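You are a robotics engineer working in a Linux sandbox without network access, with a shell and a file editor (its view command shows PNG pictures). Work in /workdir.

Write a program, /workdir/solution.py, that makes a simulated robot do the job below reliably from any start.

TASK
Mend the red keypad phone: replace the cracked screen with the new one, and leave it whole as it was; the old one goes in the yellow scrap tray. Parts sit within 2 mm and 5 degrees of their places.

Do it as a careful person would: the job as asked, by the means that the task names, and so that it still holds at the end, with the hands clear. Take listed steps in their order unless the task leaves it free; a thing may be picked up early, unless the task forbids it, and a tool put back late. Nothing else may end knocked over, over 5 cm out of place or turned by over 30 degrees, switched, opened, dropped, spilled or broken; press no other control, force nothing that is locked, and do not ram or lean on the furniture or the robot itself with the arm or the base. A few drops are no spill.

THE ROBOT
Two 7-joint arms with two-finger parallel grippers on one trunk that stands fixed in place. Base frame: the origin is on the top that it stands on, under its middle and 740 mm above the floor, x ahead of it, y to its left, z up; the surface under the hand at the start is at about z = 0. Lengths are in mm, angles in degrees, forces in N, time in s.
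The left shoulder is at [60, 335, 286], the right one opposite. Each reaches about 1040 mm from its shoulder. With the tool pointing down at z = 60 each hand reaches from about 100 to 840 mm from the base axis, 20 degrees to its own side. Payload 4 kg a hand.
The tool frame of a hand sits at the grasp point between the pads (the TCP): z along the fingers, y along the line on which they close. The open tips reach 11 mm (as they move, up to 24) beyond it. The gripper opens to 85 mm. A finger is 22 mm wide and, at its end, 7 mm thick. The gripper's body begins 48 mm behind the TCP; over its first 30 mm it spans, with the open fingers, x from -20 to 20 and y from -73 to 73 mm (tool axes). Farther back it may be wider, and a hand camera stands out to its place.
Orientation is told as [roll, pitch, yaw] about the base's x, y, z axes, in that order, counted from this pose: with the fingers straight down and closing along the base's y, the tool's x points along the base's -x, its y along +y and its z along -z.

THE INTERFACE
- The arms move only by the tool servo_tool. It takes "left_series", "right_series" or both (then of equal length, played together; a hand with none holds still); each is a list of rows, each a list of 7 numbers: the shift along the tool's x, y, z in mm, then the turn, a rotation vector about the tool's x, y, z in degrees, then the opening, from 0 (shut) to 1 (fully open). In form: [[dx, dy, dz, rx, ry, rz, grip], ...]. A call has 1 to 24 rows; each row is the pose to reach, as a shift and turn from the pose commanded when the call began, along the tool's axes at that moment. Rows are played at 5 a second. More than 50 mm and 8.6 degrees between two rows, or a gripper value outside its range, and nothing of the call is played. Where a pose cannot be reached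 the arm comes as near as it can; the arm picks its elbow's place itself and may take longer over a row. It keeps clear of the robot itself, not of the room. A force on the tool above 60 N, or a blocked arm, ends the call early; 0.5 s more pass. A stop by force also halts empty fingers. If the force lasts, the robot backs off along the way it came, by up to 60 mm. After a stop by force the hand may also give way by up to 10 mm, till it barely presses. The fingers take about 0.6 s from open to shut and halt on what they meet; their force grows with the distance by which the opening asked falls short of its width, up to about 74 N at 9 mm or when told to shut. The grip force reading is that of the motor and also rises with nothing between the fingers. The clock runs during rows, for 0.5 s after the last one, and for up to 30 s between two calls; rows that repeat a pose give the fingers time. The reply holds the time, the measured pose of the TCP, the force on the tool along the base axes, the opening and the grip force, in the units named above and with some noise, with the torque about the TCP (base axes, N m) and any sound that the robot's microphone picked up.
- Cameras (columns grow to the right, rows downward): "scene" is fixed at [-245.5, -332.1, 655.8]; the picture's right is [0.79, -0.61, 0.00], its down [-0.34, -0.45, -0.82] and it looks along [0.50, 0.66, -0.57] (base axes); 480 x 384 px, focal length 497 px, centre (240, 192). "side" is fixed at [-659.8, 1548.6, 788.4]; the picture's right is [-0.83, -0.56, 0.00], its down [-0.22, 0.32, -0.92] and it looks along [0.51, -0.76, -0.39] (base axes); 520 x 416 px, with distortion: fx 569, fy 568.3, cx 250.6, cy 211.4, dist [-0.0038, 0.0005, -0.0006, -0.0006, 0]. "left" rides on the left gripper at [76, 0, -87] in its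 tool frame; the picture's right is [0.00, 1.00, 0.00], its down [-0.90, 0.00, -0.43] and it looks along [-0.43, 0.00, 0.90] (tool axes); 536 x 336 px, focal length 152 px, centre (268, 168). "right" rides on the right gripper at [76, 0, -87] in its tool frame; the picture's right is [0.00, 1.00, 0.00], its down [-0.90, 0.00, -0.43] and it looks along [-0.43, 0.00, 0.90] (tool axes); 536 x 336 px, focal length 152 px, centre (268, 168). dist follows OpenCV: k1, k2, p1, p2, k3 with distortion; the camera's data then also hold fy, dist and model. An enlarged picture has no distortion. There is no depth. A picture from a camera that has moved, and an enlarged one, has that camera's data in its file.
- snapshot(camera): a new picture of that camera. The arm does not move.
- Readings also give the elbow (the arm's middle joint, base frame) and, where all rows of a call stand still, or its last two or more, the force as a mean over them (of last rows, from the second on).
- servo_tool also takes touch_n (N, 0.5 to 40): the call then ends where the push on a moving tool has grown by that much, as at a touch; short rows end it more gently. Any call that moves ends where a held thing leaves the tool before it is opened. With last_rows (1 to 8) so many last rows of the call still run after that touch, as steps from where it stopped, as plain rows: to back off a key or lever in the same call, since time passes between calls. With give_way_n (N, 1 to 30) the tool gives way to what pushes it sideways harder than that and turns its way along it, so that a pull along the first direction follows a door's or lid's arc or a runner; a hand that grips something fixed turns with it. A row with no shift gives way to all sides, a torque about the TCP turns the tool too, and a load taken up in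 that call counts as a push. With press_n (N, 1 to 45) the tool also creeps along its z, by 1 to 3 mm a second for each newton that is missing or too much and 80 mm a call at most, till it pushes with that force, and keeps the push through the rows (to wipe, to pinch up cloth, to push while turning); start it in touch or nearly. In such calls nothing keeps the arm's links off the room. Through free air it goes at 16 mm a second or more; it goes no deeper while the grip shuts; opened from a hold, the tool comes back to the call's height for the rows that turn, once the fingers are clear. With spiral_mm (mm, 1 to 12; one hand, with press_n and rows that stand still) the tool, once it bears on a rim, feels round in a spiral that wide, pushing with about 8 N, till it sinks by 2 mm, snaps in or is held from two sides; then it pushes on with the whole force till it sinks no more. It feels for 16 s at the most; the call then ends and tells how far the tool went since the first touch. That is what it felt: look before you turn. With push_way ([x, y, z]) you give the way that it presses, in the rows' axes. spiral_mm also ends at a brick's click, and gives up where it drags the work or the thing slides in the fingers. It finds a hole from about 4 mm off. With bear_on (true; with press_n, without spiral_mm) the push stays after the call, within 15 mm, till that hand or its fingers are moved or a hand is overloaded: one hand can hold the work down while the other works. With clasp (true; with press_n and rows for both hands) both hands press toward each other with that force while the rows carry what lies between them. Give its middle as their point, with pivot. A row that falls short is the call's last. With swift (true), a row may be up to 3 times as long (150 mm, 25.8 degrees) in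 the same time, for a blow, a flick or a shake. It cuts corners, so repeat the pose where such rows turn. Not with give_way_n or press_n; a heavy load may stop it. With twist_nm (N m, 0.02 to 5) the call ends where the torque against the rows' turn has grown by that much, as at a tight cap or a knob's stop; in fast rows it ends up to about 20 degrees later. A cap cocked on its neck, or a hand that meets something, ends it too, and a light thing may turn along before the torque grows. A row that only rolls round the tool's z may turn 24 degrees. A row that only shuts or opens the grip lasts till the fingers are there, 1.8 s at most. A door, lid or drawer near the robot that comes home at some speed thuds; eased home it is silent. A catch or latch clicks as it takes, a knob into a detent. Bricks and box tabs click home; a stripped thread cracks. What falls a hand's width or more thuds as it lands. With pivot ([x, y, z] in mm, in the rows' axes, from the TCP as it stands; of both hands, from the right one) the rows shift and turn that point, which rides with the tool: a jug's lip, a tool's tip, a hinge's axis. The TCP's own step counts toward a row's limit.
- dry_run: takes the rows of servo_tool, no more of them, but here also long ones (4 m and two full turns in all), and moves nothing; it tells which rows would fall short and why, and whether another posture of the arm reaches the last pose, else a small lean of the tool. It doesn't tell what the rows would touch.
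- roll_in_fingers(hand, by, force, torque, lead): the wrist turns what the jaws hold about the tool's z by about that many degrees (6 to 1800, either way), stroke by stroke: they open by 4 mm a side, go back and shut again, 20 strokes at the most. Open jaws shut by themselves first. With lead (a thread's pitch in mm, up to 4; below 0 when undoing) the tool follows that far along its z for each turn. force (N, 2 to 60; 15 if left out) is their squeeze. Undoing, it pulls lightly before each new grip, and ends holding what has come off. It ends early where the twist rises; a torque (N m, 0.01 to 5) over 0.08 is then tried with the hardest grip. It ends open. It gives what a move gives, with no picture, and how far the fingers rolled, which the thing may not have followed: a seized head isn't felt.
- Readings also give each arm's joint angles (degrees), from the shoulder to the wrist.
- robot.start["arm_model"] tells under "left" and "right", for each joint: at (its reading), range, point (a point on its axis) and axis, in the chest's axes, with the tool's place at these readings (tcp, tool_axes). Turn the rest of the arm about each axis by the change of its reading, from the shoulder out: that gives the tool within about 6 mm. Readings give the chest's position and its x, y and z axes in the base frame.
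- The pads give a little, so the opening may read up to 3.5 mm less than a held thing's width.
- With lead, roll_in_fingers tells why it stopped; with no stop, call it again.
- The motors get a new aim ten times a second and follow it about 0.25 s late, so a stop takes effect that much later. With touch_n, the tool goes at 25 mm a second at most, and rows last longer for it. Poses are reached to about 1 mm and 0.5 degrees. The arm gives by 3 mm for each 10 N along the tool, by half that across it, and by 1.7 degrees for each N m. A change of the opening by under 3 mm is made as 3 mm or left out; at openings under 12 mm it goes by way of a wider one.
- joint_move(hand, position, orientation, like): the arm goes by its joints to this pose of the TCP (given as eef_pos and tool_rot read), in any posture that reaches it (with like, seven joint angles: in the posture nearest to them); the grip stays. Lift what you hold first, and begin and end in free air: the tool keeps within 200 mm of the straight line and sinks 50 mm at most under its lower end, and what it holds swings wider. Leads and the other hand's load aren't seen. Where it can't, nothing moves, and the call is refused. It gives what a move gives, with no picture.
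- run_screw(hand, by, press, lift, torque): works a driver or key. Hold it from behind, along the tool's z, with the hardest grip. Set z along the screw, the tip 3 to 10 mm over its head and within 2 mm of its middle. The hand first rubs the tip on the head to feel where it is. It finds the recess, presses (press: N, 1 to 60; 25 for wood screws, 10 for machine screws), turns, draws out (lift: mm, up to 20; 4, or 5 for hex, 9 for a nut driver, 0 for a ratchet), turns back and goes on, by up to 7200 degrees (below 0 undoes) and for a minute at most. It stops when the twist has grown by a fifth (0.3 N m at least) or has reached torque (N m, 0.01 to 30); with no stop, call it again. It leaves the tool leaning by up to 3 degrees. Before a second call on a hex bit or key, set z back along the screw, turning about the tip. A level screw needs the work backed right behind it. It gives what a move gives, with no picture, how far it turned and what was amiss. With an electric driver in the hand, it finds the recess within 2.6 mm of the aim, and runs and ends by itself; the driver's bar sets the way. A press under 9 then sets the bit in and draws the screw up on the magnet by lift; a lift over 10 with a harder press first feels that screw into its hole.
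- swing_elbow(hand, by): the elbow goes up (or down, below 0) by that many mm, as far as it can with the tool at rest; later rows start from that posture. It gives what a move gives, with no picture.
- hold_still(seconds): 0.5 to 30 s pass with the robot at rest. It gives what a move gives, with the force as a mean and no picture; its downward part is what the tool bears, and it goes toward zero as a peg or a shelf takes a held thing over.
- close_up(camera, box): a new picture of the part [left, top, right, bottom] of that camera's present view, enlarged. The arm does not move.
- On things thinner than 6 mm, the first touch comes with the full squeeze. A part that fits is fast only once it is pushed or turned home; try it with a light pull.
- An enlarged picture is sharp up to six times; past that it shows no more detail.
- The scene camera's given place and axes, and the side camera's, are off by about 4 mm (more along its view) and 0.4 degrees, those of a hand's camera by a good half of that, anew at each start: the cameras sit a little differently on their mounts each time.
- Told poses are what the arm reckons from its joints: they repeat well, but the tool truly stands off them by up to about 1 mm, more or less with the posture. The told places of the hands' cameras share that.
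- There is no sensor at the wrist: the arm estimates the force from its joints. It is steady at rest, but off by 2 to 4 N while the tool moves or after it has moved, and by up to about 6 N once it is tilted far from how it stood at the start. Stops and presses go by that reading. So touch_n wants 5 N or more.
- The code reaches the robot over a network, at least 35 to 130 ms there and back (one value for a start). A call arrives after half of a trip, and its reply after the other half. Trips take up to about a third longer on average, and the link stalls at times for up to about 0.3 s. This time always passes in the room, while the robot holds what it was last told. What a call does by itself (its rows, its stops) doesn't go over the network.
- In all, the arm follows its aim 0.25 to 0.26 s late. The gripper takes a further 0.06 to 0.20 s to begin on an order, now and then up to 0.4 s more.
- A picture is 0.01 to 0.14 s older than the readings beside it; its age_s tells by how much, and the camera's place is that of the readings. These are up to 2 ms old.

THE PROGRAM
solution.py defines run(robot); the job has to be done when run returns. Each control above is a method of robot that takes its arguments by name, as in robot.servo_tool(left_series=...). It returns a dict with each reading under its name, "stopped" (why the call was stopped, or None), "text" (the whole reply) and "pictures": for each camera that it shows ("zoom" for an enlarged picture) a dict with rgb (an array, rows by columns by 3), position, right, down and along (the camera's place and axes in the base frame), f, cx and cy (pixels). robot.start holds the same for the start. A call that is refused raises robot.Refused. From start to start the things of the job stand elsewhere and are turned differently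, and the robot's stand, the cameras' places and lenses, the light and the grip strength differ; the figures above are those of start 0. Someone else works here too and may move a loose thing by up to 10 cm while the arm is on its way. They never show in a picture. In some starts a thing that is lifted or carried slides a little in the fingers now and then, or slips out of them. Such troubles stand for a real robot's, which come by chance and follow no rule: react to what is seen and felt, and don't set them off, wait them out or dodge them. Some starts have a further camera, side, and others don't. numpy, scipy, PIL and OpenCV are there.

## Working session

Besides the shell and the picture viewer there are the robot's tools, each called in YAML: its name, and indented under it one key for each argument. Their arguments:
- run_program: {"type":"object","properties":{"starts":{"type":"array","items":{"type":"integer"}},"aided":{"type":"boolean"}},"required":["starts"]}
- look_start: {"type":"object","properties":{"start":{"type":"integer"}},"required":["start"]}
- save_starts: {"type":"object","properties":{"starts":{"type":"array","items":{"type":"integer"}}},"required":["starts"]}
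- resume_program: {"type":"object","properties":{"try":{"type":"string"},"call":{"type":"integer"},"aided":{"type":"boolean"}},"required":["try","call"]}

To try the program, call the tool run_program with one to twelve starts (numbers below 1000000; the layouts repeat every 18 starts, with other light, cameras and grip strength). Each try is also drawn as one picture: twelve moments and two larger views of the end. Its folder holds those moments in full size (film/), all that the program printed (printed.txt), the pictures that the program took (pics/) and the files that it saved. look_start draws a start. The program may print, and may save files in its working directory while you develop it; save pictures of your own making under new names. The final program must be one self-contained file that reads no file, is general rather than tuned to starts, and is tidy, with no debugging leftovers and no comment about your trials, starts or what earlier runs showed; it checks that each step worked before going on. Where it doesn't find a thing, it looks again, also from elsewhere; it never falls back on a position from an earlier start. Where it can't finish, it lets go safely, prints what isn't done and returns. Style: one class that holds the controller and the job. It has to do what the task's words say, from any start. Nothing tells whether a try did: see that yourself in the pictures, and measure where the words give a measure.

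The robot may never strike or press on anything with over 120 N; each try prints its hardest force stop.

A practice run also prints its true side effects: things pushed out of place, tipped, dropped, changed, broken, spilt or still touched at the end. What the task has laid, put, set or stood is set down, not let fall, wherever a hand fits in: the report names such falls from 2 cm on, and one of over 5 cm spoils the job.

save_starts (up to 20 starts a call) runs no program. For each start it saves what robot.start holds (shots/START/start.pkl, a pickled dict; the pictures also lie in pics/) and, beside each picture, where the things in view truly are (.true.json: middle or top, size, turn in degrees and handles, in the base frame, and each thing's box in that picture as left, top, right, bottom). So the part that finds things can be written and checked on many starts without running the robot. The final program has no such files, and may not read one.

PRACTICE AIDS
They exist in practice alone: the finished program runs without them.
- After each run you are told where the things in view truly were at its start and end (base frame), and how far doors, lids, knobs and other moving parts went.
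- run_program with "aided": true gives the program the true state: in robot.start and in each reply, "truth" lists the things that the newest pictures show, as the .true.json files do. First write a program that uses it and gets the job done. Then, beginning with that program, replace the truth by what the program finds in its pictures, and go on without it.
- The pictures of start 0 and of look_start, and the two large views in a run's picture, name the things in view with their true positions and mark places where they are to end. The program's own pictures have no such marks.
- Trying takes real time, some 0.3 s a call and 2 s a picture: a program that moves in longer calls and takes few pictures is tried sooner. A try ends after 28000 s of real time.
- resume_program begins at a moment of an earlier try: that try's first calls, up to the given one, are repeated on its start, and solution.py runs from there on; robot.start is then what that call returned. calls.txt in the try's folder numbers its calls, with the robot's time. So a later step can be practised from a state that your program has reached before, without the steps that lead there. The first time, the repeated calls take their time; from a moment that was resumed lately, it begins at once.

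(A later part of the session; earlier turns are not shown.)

```bash
cd /workdir/w; ls; cat dev.sh fin.sh; wc -l s_vision.py s_job.py s_dev.py; cat s_job.py
```

```text
a.png
b.png
c.png
dev.sh
e1.py
e2.py
e3.py
e4.py
e5.py
e6.py
e7.py
ed.py
ev.py
fin.sh
final_v1.py
kin.py
last.sh
lg.sh
lib.py
mk.sh
mont.py
p1.py
plane.py
rect.py
res.py
s_dev.py
s_job.py
s_job_028.bak
s_job_048.py
s_job_ends.py
s_vision.py
s_vision_028.bak
s_vision_048.py
sh.py
show.sh
t1.py
t2.py
t_b2.py
t_b3.py
t_bias.py
t_rib.py
vis.py
vis0.py
vw.py
x_1002.py
x_drop.py
x_pull.py
x_ref.py
x_res.py
x_side.py
x_t.py
#!/bin/bash
cd /workdir/w; cat s_vision.py s_job.py s_dev.py "$@" > ../solution.py; python3 -c "import ast;ast.parse(open('/workdir/solution.py').read())"
#!/bin/bash
cd /workdir/w; cat s_vision.py s_job.py > ../solution.py
  385 s_vision.py
  798 s_job.py
   80 s_dev.py
 1263 total


# ---------------------------------------------------------------- hands

SIDE = {'left': 1, 'right': -1}
# Tool place, swivel and lean by which each hand comes from its start to its lookout over the bench.
WAY_IN = {'left': [((400, 620, 300), 0, 0), ((260, 640, 220), 70, 30), ((165, 640, 170), 90, 50)],
          'right': [((330, 0, 280), 45, 15), ((260, 100, 170), 90, 50)]}


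def leaning(hand, swivel=90, lean=50):
    return turn(-X * SIDE[hand] * lean) @ turn(Z * SIDE[hand] * swivel) @ np.diag([-1.0, 1.0, -1.0])


def pad_corner(opening):
    """The low corner of the pads of a leaning hand, in the tool frame."""
    return pose((-11, 0, fingertip(opening)))


def within_lean(tool, opening, least=20, most=57):
    """The tool pose, turned about its pad corners so that its lean from the vertical is within the limits."""
    lean = np.degrees(np.arctan2(tool[2, 0], -tool[2, 2]))
    corner = pad_corner(opening)
    return tool @ corner @ pose(R=turn(Y * (np.clip(lean, least, most) - lean))) @ inv(corner)


def reach_for(hand, T, spot, opening, most=57):
    """The tool pose that has the pad corners at this spot of a thing."""
    return within_lean(T @ pose(spot, leaning(hand)) @ inv(pad_corner(opening)), opening, min(most, 36), most)


def gripper_points(opening):
    shares = np.stack(np.meshgrid(*(np.linspace(0, 1, count) for count in (5, 3, 8))), -1).reshape(-1, 3)
    points = np.vstack([low + shares * (high - low) for low, high in gripper_boxes(opening)])
    return np.vstack([points, points * (1, -1, 1)])


def lattice(width, length, z=0.0):
    return np.array([(x * width, y * length, z) for x in np.linspace(-0.5, 0.5, 5) for y in np.linspace(-0.5, 0.5, 7)])


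# ---------------------------------------------------------------- the job

STACK = ('cover', 'frame', 'board', 'plate', 'cracked screen')
FIXTURES = {'rest': (290, 150), 'jig': (86, 172), 'faceplate': (62, 124), 'tray': (100, 120),
            'pedestal': (26, 34), 'mat': (80, 90)}
REST_TOP, PHONE_TOP, JIG_TOP, FACEPLATE_TOP = 11, 32, 6, 25
TRAY_TOP, TRAY_FLOOR, PEDESTAL_TOP, MAT_TOP = 25, 4, 11, 3
RIB_PITCH = 15
# Where the parts are laid out, from the middle of the rest; the thin ones with their middles between two ribs.
SLOTS = {'cover': (-103, 15), 'frame': (-37, 11), 'board': (97, 22.5),
         'plate': (31, 52.5), 'cracked screen': (31, 0), 'new screen': (31, -47)}
# Points, from the phone, by which the hands pass the jig and the robot's own column.
LANES = {'left': [(12, 14, 0), (12, 40, 0), (6, 110, 0)], 'right': [(80, -110, 0), (80, 110, 0)]}
# Where round its seat a part is tried, in turn, till it goes in.
NUDGES = ((0, 0), (0, 0), (0, 0.45), (0, -0.45), (0.4, 0), (-0.4, 0), (0, 0.9), (0, -0.9))
# Ways to take a part: where along its length, and the hand's greatest lean. The first is the plain grip.
GRIPS = [(share, lean) for lean in (57, 38, 24) for share in (0, 0.18, -0.18, 0.34, -0.34)]
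# How much deeper than usual the fingers reach at each attempt to pick a part up.
DEEPER = (0, 0.25, 0.5, 0, -0.2, 0.8, 0.3, 1.2, 0.6, 0.2, 1.5, 0.8)
TRIES = 8


class PhoneRepair:
    """Controller for both hands, and the repair itself. A step that can't be done raises RuntimeError."""

    def __init__(self, robot):
        self.robot, self.reply = robot, robot.start
        self.aim = {hand: self.tool(hand) for hand in SIDE}
        self.asked = {hand: 85.0 for hand in SIDE}
        self.mount = {hand: inv(self.tool(hand)) @ camera_pose(robot.start['pictures'][hand]) for hand in SIDE}
        self.camera_shift = {hand: np.zeros(3) for hand in SIDE}
        self.phone = None       # pose of the cover's top on the whole phone
        self.places = {}        # last known poses of the parts and fixtures
        self.trail = []         # where the part last picked up has been
        self.holding = None     # (hand, name) of the part in the fingers
        self.in_hand = None     # its pose in the tool frame
        self.slots = dict(SLOTS)
        self.pinch = 1.5        # depth of a grip that takes the plate and leaves the screen under it
        self.sounds = []        # what was heard during the present step
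        self.blocks = 0         # how often an arm was blocked

    # -------- moving

    def tool(self, hand):
        R = Rotation.from_euler('xyz', self.reply[hand + '_tool_rot'], degrees=True).as_matrix()
        return pose(self.reply[hand + '_eef_pos'], R @ np.diag([-1.0, 1.0, -1.0]))

    def opening(self, hand):
        return self.reply[hand + '_grip_width']

    @property
    def clicked(self):
        return 'snap' in self.sounds

    def series(self, hand, poses):
        steps = [inv(self.aim[hand]) @ T for T in poses]
        return {hand + '_series': [[float(v) for v in (*S[:3, 3], *rotvec(S), self.asked[hand] / 85)] for S in steps]}

    def play(self, hand, poses, loaded=False, **options):
        """Run through the tool poses; False if that was cut short.

        In free air the aim is drawn toward the measured pose, so that repeated moves close in on their goal.
        """
        for first in range(0, len(poses), 24):
            batch = poses[first:first + 24]
            self.reply = self.robot.servo_tool(**self.series(hand, batch), **options)
            for heard in re.findall(r'^heard:(.*)', self.reply['text'], re.MULTILINE):
                self.sounds += re.findall(r'\w+', heard)
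            if self.reply['stopped'] or 'out of reach' in self.reply['text']:
                self.aim[hand] = self.tool(hand)
                if 'blocked' in (self.reply['stopped'] or ''):
                    self.blocks += 1
                    if self.blocks == 4:
                        raise RuntimeError(f'the {hand} arm is blocked')
                return False
            self.aim[hand] = batch[-1]
        if not loaded:
            self.aim[hand] = blend(self.aim[hand], self.tool(hand), 0.4)
        return True

    def move(self, hand, *goals, step=30.0, **options):
        poses = [self.aim[hand]]
        for goal in goals:
            start = poses[-1]
            shift, spin = gap(goal, start)
            count = int(np.ceil(max(np.linalg.norm(shift) / step, np.linalg.norm(spin) / 8, 1)))
            poses += [blend(start, goal, (i + 1) / count) for i in range(count)]
        return self.play(hand, poses[1:], **options)

    def can_reach(self, hand, poses):
        return 'every row is in reach' in self.robot.dry_run(**self.series(hand, poses))['text']

    def rise(self, hand, height, step=10.0):
        return self.move(hand, moved(self.aim[hand], Z * height), step=step)

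    def settle(self, hand, goal, sideways, height=0.5):
        """Come down onto the goal in short hops until the hand stands on it within these tolerances."""
        for _ in range(8):
            if not self.move(hand, moved(goal, Z * 3), moved(goal, Z * 3), goal, step=8):
                return False
            shift, spin = gap(self.tool(hand), goal)
            if (np.abs([*shift, spin[2]]) < (sideways, sideways, height, sideways)).all():
                break
        return np.abs(shift).max() < 1.5

    def touch(self, hand, depth, force=6):
        """Go down gently; True if something was met on the way."""
        if not self.move(hand, moved(self.aim[hand], -Z * depth), step=1.5, loaded=True, touch_n=force):
            return True
        lag = self.tool(hand)[2, 3] - self.aim[hand][2, 3]
        if lag > 1.0:
            self.move(hand, moved(self.aim[hand], Z * (lag - 0.5)), loaded=True)
        return lag > 1.0

    def grip(self, hand, opening):
        self.asked[hand] = opening
        return self.play(hand, [self.aim[hand]], loaded=True)

    def route(self, hand, start, goal, step):
        """Poses from start to goal along the hand's lane."""
        a, b = start[:3, 3], goal[:3, 3]
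        lane = [p for p in apply(self.phone, LANES[hand]) if min(a[1], b[1]) + 10 < p[1] < max(a[1], b[1]) - 10]
        points = np.array([a, *sorted(lane, key=lambda p: abs(p[1] - a[1])), b])[:, :2]
        way = np.r_[0, np.cumsum(np.linalg.norm(np.diff(points, axis=0), axis=1) + 1e-6)]
        count = int(np.ceil(max(way[-1] / step, np.linalg.norm(gap(goal, start)[1]) / 5)))
        poses = [blend(start, goal, i / count) for i in range(count + 1)]
        for i, T in enumerate(poses):
            T[:2, 3] = [np.interp(way[-1] * i / count, way, column) for column in points.T]
        return poses

    def travel(self, hand, goal, opening):
        """Take the empty hand to a tool pose, over everything on the bench."""
        if self.asked[hand] > opening + 20:
            self.grip(hand, opening)
        self.asked[hand] = opening
        for _ in range(2):
            poses = []
            if np.linalg.norm(gap(goal, self.aim[hand])[0][:2]) > 15:
                poses = [moved(T, Z * max(0, 76 - T[2, 3])) for T in self.route(hand, self.aim[hand], goal, 29)]
            if self.move(hand, *poses, goal, step=35) or 'the other arm' not in self.reply['text']:
                return
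            self.move(hand, moved(self.aim[hand], (40, 0, 10)))

    def withdraw(self, hand):
        """Take a hand back to its lookout, out of the other's way."""
        place, swivel, lean = WAY_IN[hand][-1]
        for _ in range(3):
            self.travel(hand, pose(place, leaning(hand, swivel, lean)), 60)
            if np.linalg.norm(self.tool(hand)[:3, 3] - place) < 30:
                return
        raise RuntimeError(f'the {hand} hand could not draw back')

    # -------- looking

    def view(self, hand, picture):
        tool = self.tool(hand)
        view = dict(picture, tool=tool, opening=self.opening(hand))
        view['position'] = picture['position'] + tool[:3, :3] @ self.camera_shift[hand]
        view['root'] = np.sqrt(picture['rgb'].astype(np.float32) / 255)
        return view

    def look(self, hand, points=None):
        """A new view from the hand's camera, enlarged to just show the points."""
        if points is not None:
            camera, picture = self.tool(hand) @ self.mount[hand], self.robot.start['pictures'][hand]
            uv = project(dict(picture, position=camera[:3, 3], right=camera[:3, 0], down=camera[:3, 1],
                              along=camera[:3, 2]), points)
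            whole = np.array(picture['rgb'].shape[1::-1])
            low, high = np.clip([uv.min(0), uv.max(0)], 0, whole)
            share = max(((high - low) / whole).max(), 1 / 6)
            if share < 0.9:
                corner = np.clip((low + high - share * whole) / 2, 0, (1 - share) * whole)
                box_ = [int(v) for v in (*corner, *(corner + share * whole))]
                return self.view(hand, self.robot.close_up(camera=hand, box=box_)['pictures']['zoom'])
        return self.view(hand, self.robot.snapshot(camera=hand)['pictures'][hand])

    def measure(self, hand, name, guess):
        """The pose of a part near the guess, or None.

        One picture tells height and tilt only roughly. So they are taken from where the part is held,
        or from its seat or what it lies on, if the picture agrees with that.
        """
        part = PARTS[name]
        view = self.look(hand, apply(guess, lattice(part.size[0] + 18, part.size[1] + 18)))
        T, score = fit(view, part, guess)
        if score < (FOUND if self.holding else SURE):
            other, other_score = fit_widely(view, part, guess)
            if other_score > score + 0.05:
                T, score = other, other_score
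        if score < FOUND:
            return None
        lying = flat(0, 0, self.ground([T[:3, 3]], name, -2)[0] + part.size[2])
        seated = np.linalg.norm(gap(T, self.seat(name))[0][:2]) < 4
        for likely in [guess] if self.holding else [self.seat(name)] * int(seated) + [lying]:
            likely = likely @ flat(0, 0, 0, heading(T) - heading(likely))
            skew = np.abs(rotvec(inv(likely) @ T)[:2] / (1.5 + 120 / part.size[1], 4.5)).max()
            if skew < 1.6 and abs(T[2, 3] - likely[2, 3]) < 1.8 + part.size[2] / 6:
                kept, kept_score = fit(view, part, pose((*T[:2, 3], likely[2, 3]), likely[:3, :3]), 1, 1, 0.01)
                if skew < 1 or kept_score > score - 0.09:
                    return kept
        return T

    def ground(self, points, but, margin=4):
        """The height of the highest known thing under each point."""
        tops = np.zeros(len(points))
        for name, T in self.places.items():
            size = FIXTURES[name] if name in FIXTURES else PARTS[name].size[:2]
            if name != but:
                over = (np.abs(apply(inv(T), points)[:, :2]) < np.divide(size, 2) + margin).all(1)
                tops = np.maximum(tops, over * apply(T, lattice(*size))[:, 2].max())
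        return tops

    def clearance(self, tool, name):
        """How far the gripper, opened for this part, stays above the other things."""
        points = apply(tool, gripper_points(PARTS[name].size[0] + 8))
        return (points[:, 2] - self.ground(points, name, 0.5)).min()

    def survey_from(self, hand, spot, half):
        """A view of the bench round a spot, from behind and above it."""
        self.travel(hand, reach_for(hand, flat(*spot[:2], 85), Y * 45 * SIDE[hand], 85), 85)
        return self.look(hand, lattice(2 * half, 2 * half) + spot)

    def find(self, hand, name, spots):
        """Search for a part round these spots, then farther afield."""
        part = PARTS[name]
        for aside in ((0, 0), (45, 25), (-45, -25), (0, 100), (0, -100)):
            for spot in spots:
                spot = np.array([*np.add(spot[:2], aside), 0])
                spot[2] = min(self.ground([spot], name)[0], 15) + part.size[2]
                T, score = search(self.survey_from(hand, spot, 100), part, spot, 115)
                if score > FOUND:
                    if name == 'plate' and abs(heading(T)) > 90:
                        T = T @ flat(0, 0, 0, 180)
                    self.places[name] = pose(T[:3, 3], T[:3, :3] if tilt(T) > 5 else turn(Z * heading(T)))
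                    return
        raise RuntimeError(f'the {name} was not found')

    def hover(self, hand, name):
        """Stand with open fingers above the part's last known place; True if it is seen there."""
        part = PARTS[name]
        for _ in range(3):
< truncated lines 343-552 >
...       """Tool poses that take the held part low over the bench to just above the goal."""
        hand, name = self.holding
        width = PARTS[name].size[0]
        tools = [within_lean(T @ inv(self.in_hand), width) for T in self.route(hand, self.places[name], goal, 12)]
        heights = []
        for tool in tools:
            points = self.outline(tool)
            room = min(points[:, 2].min() - self.ground(points, name).max(), self.clearance(tool, name) + 1)
            heights.append(tool[2, 3] + 7 - room)
        index = np.arange(len(tools))
        for i, tool in enumerate(tools):
            tool[2, 3] = np.max(heights - 5.0 * np.maximum(np.abs(index - i) - 1, 0))
        return tools

    def carry(self, goal):
        """Bring the held part to just above the goal; False if it slipped out."""
        hand, name = self.holding
        for _ in range(2):
            tools = self.low_route(goal)
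            self.trail += [apply(tool, self.in_hand[:3, 3]) for tool in tools[7::7]]
            arrived = self.move(hand, *tools, step=14)
            if not self.holds():
                self.trail = [p for p in self.trail if np.linalg.norm(p - self.trail[0]) + 40
                              < np.linalg.norm(self.places[name][:3, 3] - self.trail[0])]
                self.let_go()
                self.find(hand, name, [self.places[name][:3, 3]] + self.trail[::-1])
                return False
            if arrived or np.linalg.norm(gap(self.tool(hand), tools[-1])[0]) < 8:
                return True
        raise RuntimeError(f'the way for the {name} is blocked')

    def put_down(self, floor):
        """Lower the held part till it bears on what is under it, and let go."""
        hand, name = self.holding
        for force in (6, 10):
            room = self.outline(self.tool(hand))[:, 2].min() - floor
            if not self.holds() or (self.touch(hand, room + 7, force)
                                    and self.outline(self.tool(hand))[:, 2].min() < floor + 2.5):
                break
        self.holds()
        T, thickness = self.places[name], PARTS[name].size[2]
        self.places[name] = flat(*T[:2, 3], floor + thickness, heading(T))
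        self.let_go()

    def lay_out(self, hand, name):
        """Bring a part to its slot on the rest; if it dips between the ribs, a little beside that."""
        nudge = 0
        for _ in range(TRIES):
            if self.holding is None:
                self.pick(hand, name)
            slot = self.slot(name) @ pose(Y * nudge)
            if self.carry(slot):
                self.put_down(self.places['rest'][2, 3])
                T = self.locate(hand, name)
                if tilt(T) >= 5:
                    nudge = -3 if nudge > 0 else 3
                elif np.linalg.norm(gap(T, slot)[0][:2]) < 5 and abs(heading(T) - heading(slot)) < 8:
                    return
        raise RuntimeError(f'the {name} could not be laid on the rest')

    # -------- building up

    def off_seat(self, name):
        """How far the part's farthest corner is to the side of its seat, and how far its middle is above it."""
        error = inv(self.seat(name)) @ self.places[name]
        points = lattice(*PARTS[name].size[:2])
        return np.abs(apply(error, points) - points)[:, :2].max(), error[2, 3]

    def insert(self, name):
        """Lower the held part between its guides; False if it didn't go in."""
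        part, seat = PARTS[name], self.seat(name)
        drift = np.zeros(3)
        for nudge in NUDGES:
            if not self.gauge():
                return False
            goal = moved(seat @ pose((*nudge, 0)), -drift) @ inv(self.in_hand)
            self.settle('left', moved(goal, Z * (part.rim + 2)), 0.25)
            self.touch('left', part.rim + 5)
            if not self.gauge():
                return False
            aside, above = self.off_seat(name)
            low = above < max(1.3, 1.3 * part.snaps + 0.4 * part.rim) and tilt(self.places[name]) < 3
            if self.clicked or (low and aside < 1.2):
                return True
            drift += 0.5 * np.clip(gap(self.tool('left'), goal)[0], -0.5, 0.5) * (1, 1, 0)
            self.rise('left', part.rim + 4 - min(above, part.rim), 3)
        return False

    def press(self, limit):
        """Push straight down with the left hand till the part clicks or the force is reached."""
        start, unloaded = self.tool('left'), self.reply['left_ft_force'][2]
        way = -Z + 0.45 * start[:3, 2] * (1, 1, 0)
        for _ in range(20):
            load = self.reply['left_ft_force'][2] - unloaded
            if self.clicked or load > limit or start[2, 3] - self.tool('left')[2, 3] > 3.5:
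                break
            if not self.move('left', moved(self.aim['left'], way * (1.3 if load < limit - 10 else 0.7)), loaded=True):
                break
        self.move('left', self.tool('left'), step=3, loaded=True)

    def press_home(self, name):
        """Press on the part with the fingertips, at its middle and then toward its ends."""
        for share, limit in ((0, 50), (0.2, 40), (-0.2, 40), (0, 53)):
            if not self.clicked:
                level = reach_for('left', self.places[name], (0, share * PARTS[name].size[1], 0), 20)
                self.asked['left'] = 20
                self.move('left', moved(level, Z * 12), moved(level, Z * 5), step=4)
                self.touch('left', 9)
                self.press(limit)
                self.rise('left', 10)

    def install(self, name):
        """Put a part back into the phone, and check by sight and touch that it is home."""
        part, seat = PARTS[name], self.seat(name)
        for _ in range(TRIES):
            if not self.pick('left', name):
                self.lay_out('left', name)
                continue
            self.sounds = []
            if not self.carry(seat):
                continue
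            if not self.insert(name):
                if self.holds():
                    self.lay_out('left', name)
                else:
                    self.let_go()
                continue
            if part.snaps:
                self.press(32)
            self.let_go()
            self.locate('left', name)
            if self.off_seat(name)[0] < 1.3 and tilt(self.places[name]) < 6:
                if part.snaps:
                    self.press_home(name)
                if -1.2 < self.tap('left', seat) < 0.7 and (self.clicked or not part.snaps):
                    self.places[name] = seat
                    return
        raise RuntimeError(f'the {name} did not go home')

    # -------- the steps

    def come_in(self, hand):
        """Bring a hand to its lookout, and learn on the way how its camera sits."""
        self.grip(hand, 40)
        calibrated = False
        for place, swivel, lean in WAY_IN[hand]:
            if not calibrated:
                tool = self.tool(hand)
                view = self.look(hand, apply(tool, [(11, y, z) for y in (-45, 45) for z in (-22, 32)]))
                shift, score = camera_error(view, tool, self.opening(hand))
                calibrated = score > 0.55
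                self.camera_shift[hand] = shift * calibrated
            self.move(hand, pose(place, leaning(hand, swivel, lean)))

    def survey(self):
        """Find the rest and the phone, and feel the height of the phone's top."""
        self.come_in('left')
        lookout = self.aim['left']
        self.asked['left'] = 85
        for shift in ((0, 0, 0), (0, -80, 0), (70, 0, 70), (0, -160, 0)):
            self.move('left', moved(lookout, shift))
            view, ahead = self.look('left'), (lookout[:3, 3] - Y * 200) * (1, 1, 0)
            for rest in find_areas(view, 'blue', ahead + Z * 2, 400, FIXTURES['rest'])[:1]:
                self.places['rest'] = moved(rest, Z * (REST_TOP - 2))
            for area in find_areas(view, 'red', ahead + Z * (PHONE_TOP - 4), 400, PARTS['cover'].size[:2])[:3]:
                if self.phone is None:
                    near = self.look('left', apply(area, lattice(110, 170)))
                    T, score = search(near, PARTS['cover'], area[:3, 3] + Z * 4, 80)
                    if score > FOUND and tilt(T) < 10:
                        self.phone = flat(*T[:2, 3], PHONE_TOP, heading(T))
            if 'rest' in self.places and self.phone is not None:
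                break
        else:
            raise RuntimeError('the phone or the ribbed rest was not found')
        self.places['cover'] = self.phone
        T = self.locate('left', 'cover')
        self.phone = flat(*T[:2, 3], T[2, 3] + self.tap('left', T), heading(T))
        self.places['rest'] = moved(self.places['rest'], Z * (self.phone[2, 3] - PHONE_TOP))
        self.places['jig'] = moved(self.phone, Z * (JIG_TOP - PHONE_TOP))
        self.places['faceplate'] = moved(self.phone, Z * (FACEPLATE_TOP - PHONE_TOP))
        self.places.update({name: self.seat(name) for name in STACK})

    def part_plate_from_screen(self):
        """If the cracked screen came along under the plate, lift the plate off it with a shallower grip."""
        for _ in range(TRIES):
            if self.places['plate'][2, 3] < self.slot('plate')[2, 3] + 1.8:
                return
            self.places['cracked screen'] = moved(self.places['plate'], -Z * PARTS['plate'].size[2])
            self.slots.update({'plate': self.slots['cracked screen'], 'cracked screen': self.slots['plate']})
            self.pinch -= 0.12
            self.lay_out('left', 'plate')
        raise RuntimeError('the plate did not come off the cracked screen')

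    def take_off(self, name, below):
        """Pull a clipped part off. What is under it may come loose or come along, and is then pressed back."""
        for _ in range(TRIES):
            self.sounds = []
            self.lay_out('left', name)
            if self.hover('left', below) or self.tap('left', self.seat(below)) > -2.5:
                if self.sounds.count('pop') > 1:
                    self.press_home(below)
                return
            self.install(name)
        raise RuntimeError(f'the {name} did not come off alone')

    def take_apart(self):
        for count, name in enumerate(STACK):
            if self.hover('left', name) and self.lies_at(name, self.seat(name), 1.5):
                seen = self.places[name] @ inv(pose(PARTS[name].seat))
                self.phone = blend(self.phone, flat(*seen[:2, 3], self.phone[2, 3], heading(seen)), 1 / (count + 1))
            if PARTS[name].snaps:
                self.take_off(name, STACK[count + 1])
            else:
                self.lay_out('left', name)
            if name == 'plate':
                self.part_plate_from_screen()

    def find_tray(self):
        """Look from where the right hand is; True if the tray is in view."""
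        middle = apply(self.phone, (0, -200, 0)) * (1, 1, 0) + Z * TRAY_TOP / 2
        for tray in find_areas(self.look('right'), 'yellow', middle, 350, FIXTURES['tray'])[:1]:
            self.places['tray'] = moved(tray, Z * TRAY_TOP / 2)
            return True
        return False

    def search_tray(self):
        for shift in ((0, 0, 0), (-70, 0, 0), (0, -80, 30), (-90, -80, 30)):
            place, swivel, lean = WAY_IN['right'][-1]
            self.travel('right', pose(np.add(place, shift), leaning('right', swivel, lean)), 85)
            if self.find_tray():
                return
        raise RuntimeError('the scrap tray was not found')

    def bring_new_screen(self):
        self.withdraw('left')
        self.come_in('right')
        self.find('right', 'new screen', apply(self.phone, [(80, -160, 0), (80, -80, 0)]))
        T = self.locate('right', 'new screen')
        self.places['pedestal'] = flat(*T[:2, 3], PEDESTAL_TOP, heading(T))
        self.places['mat'] = flat(*T[:2, 3], MAT_TOP, heading(T)) @ pose(-5 * X)
        self.lay_out('right', 'new screen')
        self.withdraw('right')

    def tray_goal(self, name):
        """A pose for the held part on the tray's floor that the right hand can reach."""
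        height = TRAY_FLOOR + PARTS[name].size[2]
        goals = [flat(*self.places['tray'][:2, 3], height, yaw) for yaw in (35, 55, 15, 75, 0)]
        for goal in goals:
            poses = self.route('right', moved(self.places[name], Z * 25), moved(goal, Z * 25), 40)[-23:] + [goal]
            if self.can_reach('right', [T @ inv(self.in_hand) for T in poses]):
                return goal
        return goals[0]

    def in_tray(self, name):
        """Whether the part is seen lying low with the tray's yellow all round it."""
        T, around = self.locate('right', name), lattice(50, 58, -PARTS[name].size[2])
        view = self.look('right', apply(T, lattice(80, 90)))
        around = apply(T, around[(np.abs(around[:, :2]) > (20, 24)).any(1)])
        around = around[visible(view, around)]
        return T[2, 3] < 15 and len(around) > 4 and colour_map(sample(view, around[None]), 'yellow').mean() > 0.7

    def scrap(self, name):
        """Set a part down in the tray."""
        self.withdraw('left')
        for _ in range(TRIES):
            self.search_tray()
            self.pick('right', name)
            if self.carry(self.phone @ flat(40, -185, 0, 20)):
                self.find_tray()
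                if self.carry(self.tray_goal(name)):
                    self.put_down(TRAY_FLOOR)
            if self.in_tray(name):
                self.withdraw('right')
                return
        raise RuntimeError(f'the {name} is not in the tray')

    def give_up(self):
        """Set down what is held and lift the hands clear."""
        if self.holding:
            hand = self.holding[0]
            if self.holds():
                self.touch(hand, max(5, self.outline(self.tool(hand))[:, 2].min() + 3))
            self.let_go()
        for hand in SIDE:
            self.rise(hand, max(0, 110 - self.aim[hand][2, 3]))

    def run(self):
        steps = [('find the phone', self.survey), ('take the phone apart', self.take_apart),
                 ('bring the new screen', self.bring_new_screen),
                 ('fit the new screen', partial(self.install, 'new screen')),
                 ('scrap the cracked screen', partial(self.scrap, 'cracked screen'))]
        steps += [(f'fit the {name}', partial(self.install, name)) for name in STACK[-2::-1]]
        steps += [('draw the hand back', partial(self.withdraw, 'left'))]
        for index, (_, step) in enumerate(steps):
            try:
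                self.trail = []
                step()
            except (RuntimeError, self.robot.Refused) as trouble:
                print(f'Stopped: {trouble}. Not done: ' + ', '.join(title for title, _ in steps[index:]) + '.')
                with suppress(RuntimeError, self.robot.Refused):
                    self.give_up()
                return
        print('Done: the phone is whole with its new screen, and the cracked one is in the scrap tray.')


def run(robot):
    PhoneRepair(robot).run()
```

```bash
cd /workdir/w; sed -n 265,500p s_job.py
```

```text
        """Search for a part round these spots, then farther afield."""
        part = PARTS[name]
        for aside in ((0, 0), (45, 25), (-45, -25), (0, 100), (0, -100)):
            for spot in spots:
                spot = np.array([*np.add(spot[:2], aside), 0])
                spot[2] = min(self.ground([spot], name)[0], 15) + part.size[2]
                T, score = search(self.survey_from(hand, spot, 100), part, spot, 115)
                if score > FOUND:
                    if name == 'plate' and abs(heading(T)) > 90:
                        T = T @ flat(0, 0, 0, 180)
                    self.places[name] = pose(T[:3, 3], T[:3, :3] if tilt(T) > 5 else turn(Z * heading(T)))
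                    return
        raise RuntimeError(f'the {name} was not found')

    def hover(self, hand, name):
        """Stand with open fingers above the part's last known place; True if it is seen there."""
        part = PARTS[name]
        for _ in range(3):
            guess = self.places[name]
            above = reach_for(hand, guess, (0, SIDE[hand] * max(0, part.size[1] / 2 - 48), 0), part.size[0])
            height = max(16 + part.size[0] * abs(guess[2, 0]) / 2, 5 - self.clearance(above, name))
            self.travel(hand, moved(above, Z * height), part.size[0] + 10)
            T = self.measure(hand, name, guess)
            if T is None:
                return False
            self.places[name] = T
            if np.linalg.norm(gap(T, guess)[0]) < 4:
                break
        return True

    def locate(self, hand, name):
        """Hover above the part, wherever it has got to."""
        for _ in range(3):
            if self.hover(hand, name):
                return self.places[name]
            self.find(hand, name, [self.places[name][:3, 3]] + self.trail[::-1])
        raise RuntimeError(f'the {name} was not seen clearly')

    def tap(self, hand, T, opening=28):
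        """How much higher than T the top of a part is felt to be."""
        level = reach_for(hand, T, (0, 0, 0), opening)
        self.asked[hand] = opening
        self.move(hand, moved(level, Z * 9), moved(level, Z * 4), step=4)
        self.touch(hand, 9)
        height = self.tool(hand)[2, 3] - level[2, 3]
        self.move(hand, moved(level, Z * 7))
        return height

    # -------- handling parts

    def seat(self, name):
        return self.phone @ pose(PARTS[name].seat)

    def slot(self, name):
        return self.places['rest'] @ pose((*self.slots[name], PARTS[name].size[2]))

    def lies_at(self, name, T, tolerance):
        return name in self.places and np.linalg.norm(gap(self.places[name], T)[0]) < tolerance

    def holds(self):
        """Whether the part is still between the pads; it is noted where it was last."""
        hand, name = self.holding
        self.places[name] = self.tool(hand) @ self.in_hand
        return abs(self.opening(hand) - PARTS[name].size[0]) < 3.5

    def gauge(self):
        """Measure how the part sits in the fingers; False if it isn't seen there."""
        hand, name = self.holding
        T = self.measure(hand, name, self.places[name]) if self.holds() else None
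        if T is None or abs(T[2, 3] - self.places[name][2, 3]) > 6:
            return False
        self.places[name], self.in_hand = T, inv(self.tool(hand)) @ T
        return True

    def let_go(self):
        hand, name = self.holding
        self.grip(hand, PARTS[name].size[0] + 9)
        self.holding = None
        self.rise(hand, 18)

    def in_place(self, name):
        """Whether the part lies level in its seat or its slot, where the plain grip takes it."""
        return tilt(self.places[name]) < 1 and (self.lies_at(name, self.seat(name), 2.5)
                                                or self.lies_at(name, self.slot(name), 6))

    def grip_pose(self, hand, name, grip, depth):
        (width, length, _), (share, lean) = PARTS[name].size, grip
        return reach_for(hand, self.places[name], (0, PARTS[name].grip[0] + share * length, -depth), width, lean)

    def on_rib(self, name, share):
        """How squarely a pad corner would stand on a rib, where it can't get below a thin part: 0 to 1."""
        width, length, thickness = PARTS[name].size
        corners = [(side * width / 2, share * length, 0) for side in (-1, 1)]
        corners = apply(inv(self.places['rest']) @ self.places[name], corners)
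        if thickness > 2 or (np.abs(corners[:, :2]) > np.divide(FIXTURES['rest'], 2)).any():
            return 0.0
        return 1 - np.abs(wrap(corners[:, 1], RIB_PITCH)).min() / (RIB_PITCH / 2)

    def choose_grip(self, hand, name, failed):
        """The grip that leaves the fingers most room, is plainest and has failed least; None if none is in reach."""
        if self.lies_at(name, self.seat(name), 2.5) or (self.in_place(name) and len(failed) < 2):
            return GRIPS[0]
        depth, thickness = PARTS[name].grip[1], PARTS[name].size[2]
        room = np.array([self.clearance(self.grip_pose(hand, name, grip, min(depth, thickness)), name)
                         for grip in GRIPS])
        costs = np.clip(min(room.max(), 0) - room, 0, 5)
        costs += [2 * abs(share) + (57 - lean) / 30 + self.on_rib(name, share) for share, lean in GRIPS]
        costs += [0.3 * failed.count(grip) ** 2 for grip in GRIPS]
        for index in np.argsort(costs, kind='stable'):
            goal = self.grip_pose(hand, name, GRIPS[index], depth)
            if self.can_reach(hand, [moved(goal, Z * 12), goal]):
                return GRIPS[index]
        return None

    def reach_down(self, hand, name, grip, deeper):
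        """Bring the open fingers down beside the part; False if they didn't get there."""
        part, T = PARTS[name], self.places[name]
        if name == 'plate' and any(self.lies_at(screen, T, 12) for screen in ('cracked screen', 'new screen')):
            self.places[name] = moved(T, Z * self.tap(hand, T))
            goal = self.grip_pose(hand, name, grip, self.pinch + deeper / 2)
            self.asked[hand] = part.size[0] + 9
            return self.move(hand, moved(goal, Z * 6)) and self.settle(hand, goal, 0.7, 0.12)
        depth = part.grip[1] + 2 * abs(deeper) + (0 if self.in_place(name) else 1.5 + part.size[2] / 6)
        goal, over = self.grip_pose(hand, name, grip, depth), depth + 2.5
        if not self.in_place(name):
            over = max(over + 1, 1 - self.clearance(goal, name))
        self.asked[hand] = part.size[0] + 9
        if grip != GRIPS[0]:
            self.move(hand, moved(goal, Z * max(over + 5, self.aim[hand][2, 3] - goal[2, 3])))
        if not self.settle(hand, moved(goal, Z * over), 0.45 if self.in_place(name) else 0.9):
            return False
        self.touch(hand, over)
        return self.tool(hand)[2, 3] < goal[2, 3] + depth + 1

    def drag(self, hand, name):
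        """Slide a part toward even ground, with the shut fingertips on its top."""
        T, (width, length, _) = self.places[name], PARTS[name].size

        def unevenness(goal):
            heights = self.ground(apply(goal, lattice(width + 24, length)), name)
            return heights.std() + np.linalg.norm(gap(goal, self.slot(name))[0]) / 30

        level = flat(*T[:3, 3], heading(T))
        goal = min((moved(level, turn(Z * angle) @ X * 22) for angle in range(0, 360, 45)), key=unevenness)
        self.asked[hand] = 0
        self.move(hand, moved(reach_for(hand, level, (0, 0, 0), 0), Z * 14), step=4)
        if self.touch(hand, 20):
            self.move(hand, moved(self.aim[hand], gap(goal, level)[0]), step=2, loaded=True,
                      press_n=7, push_way=(-self.aim[hand][2, :3]).tolist())
            self.aim[hand], self.places[name] = self.tool(hand), goal
        self.rise(hand, 15)

    def tow(self, hand, name):
        """Pull a part that lies too near the robot's column out by its end, with the hand twisted away from it."""
        T, (width, length, thickness) = self.places[name], PARTS[name].size
        out = Y * SIDE[hand]
        for twist in (6, 12, 18, 24):
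            end = T @ pose(out * (length / 2 - 8) - Z * min(thickness + 1, 6), turn((0, twist, -twist * SIDE[hand])))
            goal = within_lean(reach_for(hand, end, (0, 0, 0), width), width, 54)
            before = moved(goal, T[:3, :3] @ (out * 22 + Z * 4))
            if self.can_reach(hand, [before, goal]):
                break
        self.travel(hand, moved(before, out * 35 + (10, 0, 25)), width + 14)
        self.move(hand, before, before, goal, step=4, loaded=True, touch_n=10)
        self.grip(hand, width - 11)
        self.move(hand, moved(self.aim[hand], out * 60 + (12, 0, 6)), step=4, loaded=True, touch_n=15)
        self.grip(hand, width + 14)
        self.places[name] = moved(T, out * 60)
        self.rise(hand, 18)

    def rock(self, hand, name):
        """Tilt the gripped part to one side, under a light pull, till its clips let go."""
        start, heard = self.aim[hand], self.sounds.count('pop')
        foot = self.places[name] @ pose(-Z * PARTS[name].size[2])
        for angle in range(10):
            tilted = foot @ pose(3 * Z, turn(Y * angle)) @ inv(foot) @ start
            if not self.move(hand, tilted, step=0.6, loaded=True) or self.sounds.count('pop') > heard:
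                break
        self.move(hand, moved(start, Z * 4), step=1, loaded=True)

    def lift(self, hand, name):
        """Raise the gripped part clear. The frame is rocked loose first, so that the phone stays in the jig."""
        start = self.aim[hand]
        if not (PARTS[name].snaps and self.lies_at(name, self.seat(name), 3)):
            return self.rise(hand, 8, 2)
        if name == 'frame':
            self.rock(hand, name)
        return self.move(hand, moved(start, Z * 15), step=0.6)

    def pick(self, hand, name):
        """Find the part, grip it by its sides and lift it clear; True if it was the plain grip."""
        part, failed = PARTS[name], []
        for deeper in DEEPER:
            self.trail = [self.locate(hand, name)[:3, 3]]
            leans_aside = abs(self.places[name][2, 0]) > 0.12
            if len(failed) >= (1 if leans_aside else 2) and not self.in_place(name):
                self.drag(hand, name)
                self.locate(hand, name)
                failed = []
            grip = self.choose_grip(hand, name, failed)
            if grip is None:
                self.tow(hand, name)
                continue
            failed.append(grip)
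            plain = grip == GRIPS[0] and self.in_place(name)
            if self.reach_down(hand, name, grip, deeper):
                T = self.places[name]
                self.holding, self.in_hand = (hand, name), inv(self.tool(hand)) @ T
                self.grip(hand, part.size[0] - 11)
                if self.holds():
                    self.lift(hand, name)
                    if self.holds():
                        return self.gauge() and plain
                self.holding, self.places[name] = None, T
                if self.opening(hand) > part.size[0] - 7:
                    self.grip(hand, self.opening(hand) + 4)
            self.rise(hand, 18)
        raise RuntimeError(f'the {name} could not be picked up')

    def outline(self, tool):
        """Points on the underside of the held part and of the fingertips, for this tool pose."""
        width, length, thickness = PARTS[self.holding[1]].size
        tips = [(0, side * (width / 2 + 9), 0) for side in (-1, 1)]
        return np.vstack([apply(tool @ self.in_hand, lattice(width, length, -thickness)),
                          apply(tool @ pad_corner(width), tips)])

    def low_route(self, goal):
        """Tool poses that take the held part low over the bench to just above the goal."""
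        hand, name = self.holding
        width = PARTS[name].size[0]
        tools = [within_lean(T @ inv(self.in_hand), width) for T in self.route(hand, self.places[name], goal, 12)]
        heights = []
        for tool in tools:
            points = self.outline(tool)
            room = min(points[:, 2].min() - self.ground(points, name).max(), self.clearance(tool, name) + 1)
            heights.append(tool[2, 3] + 7 - room)
```

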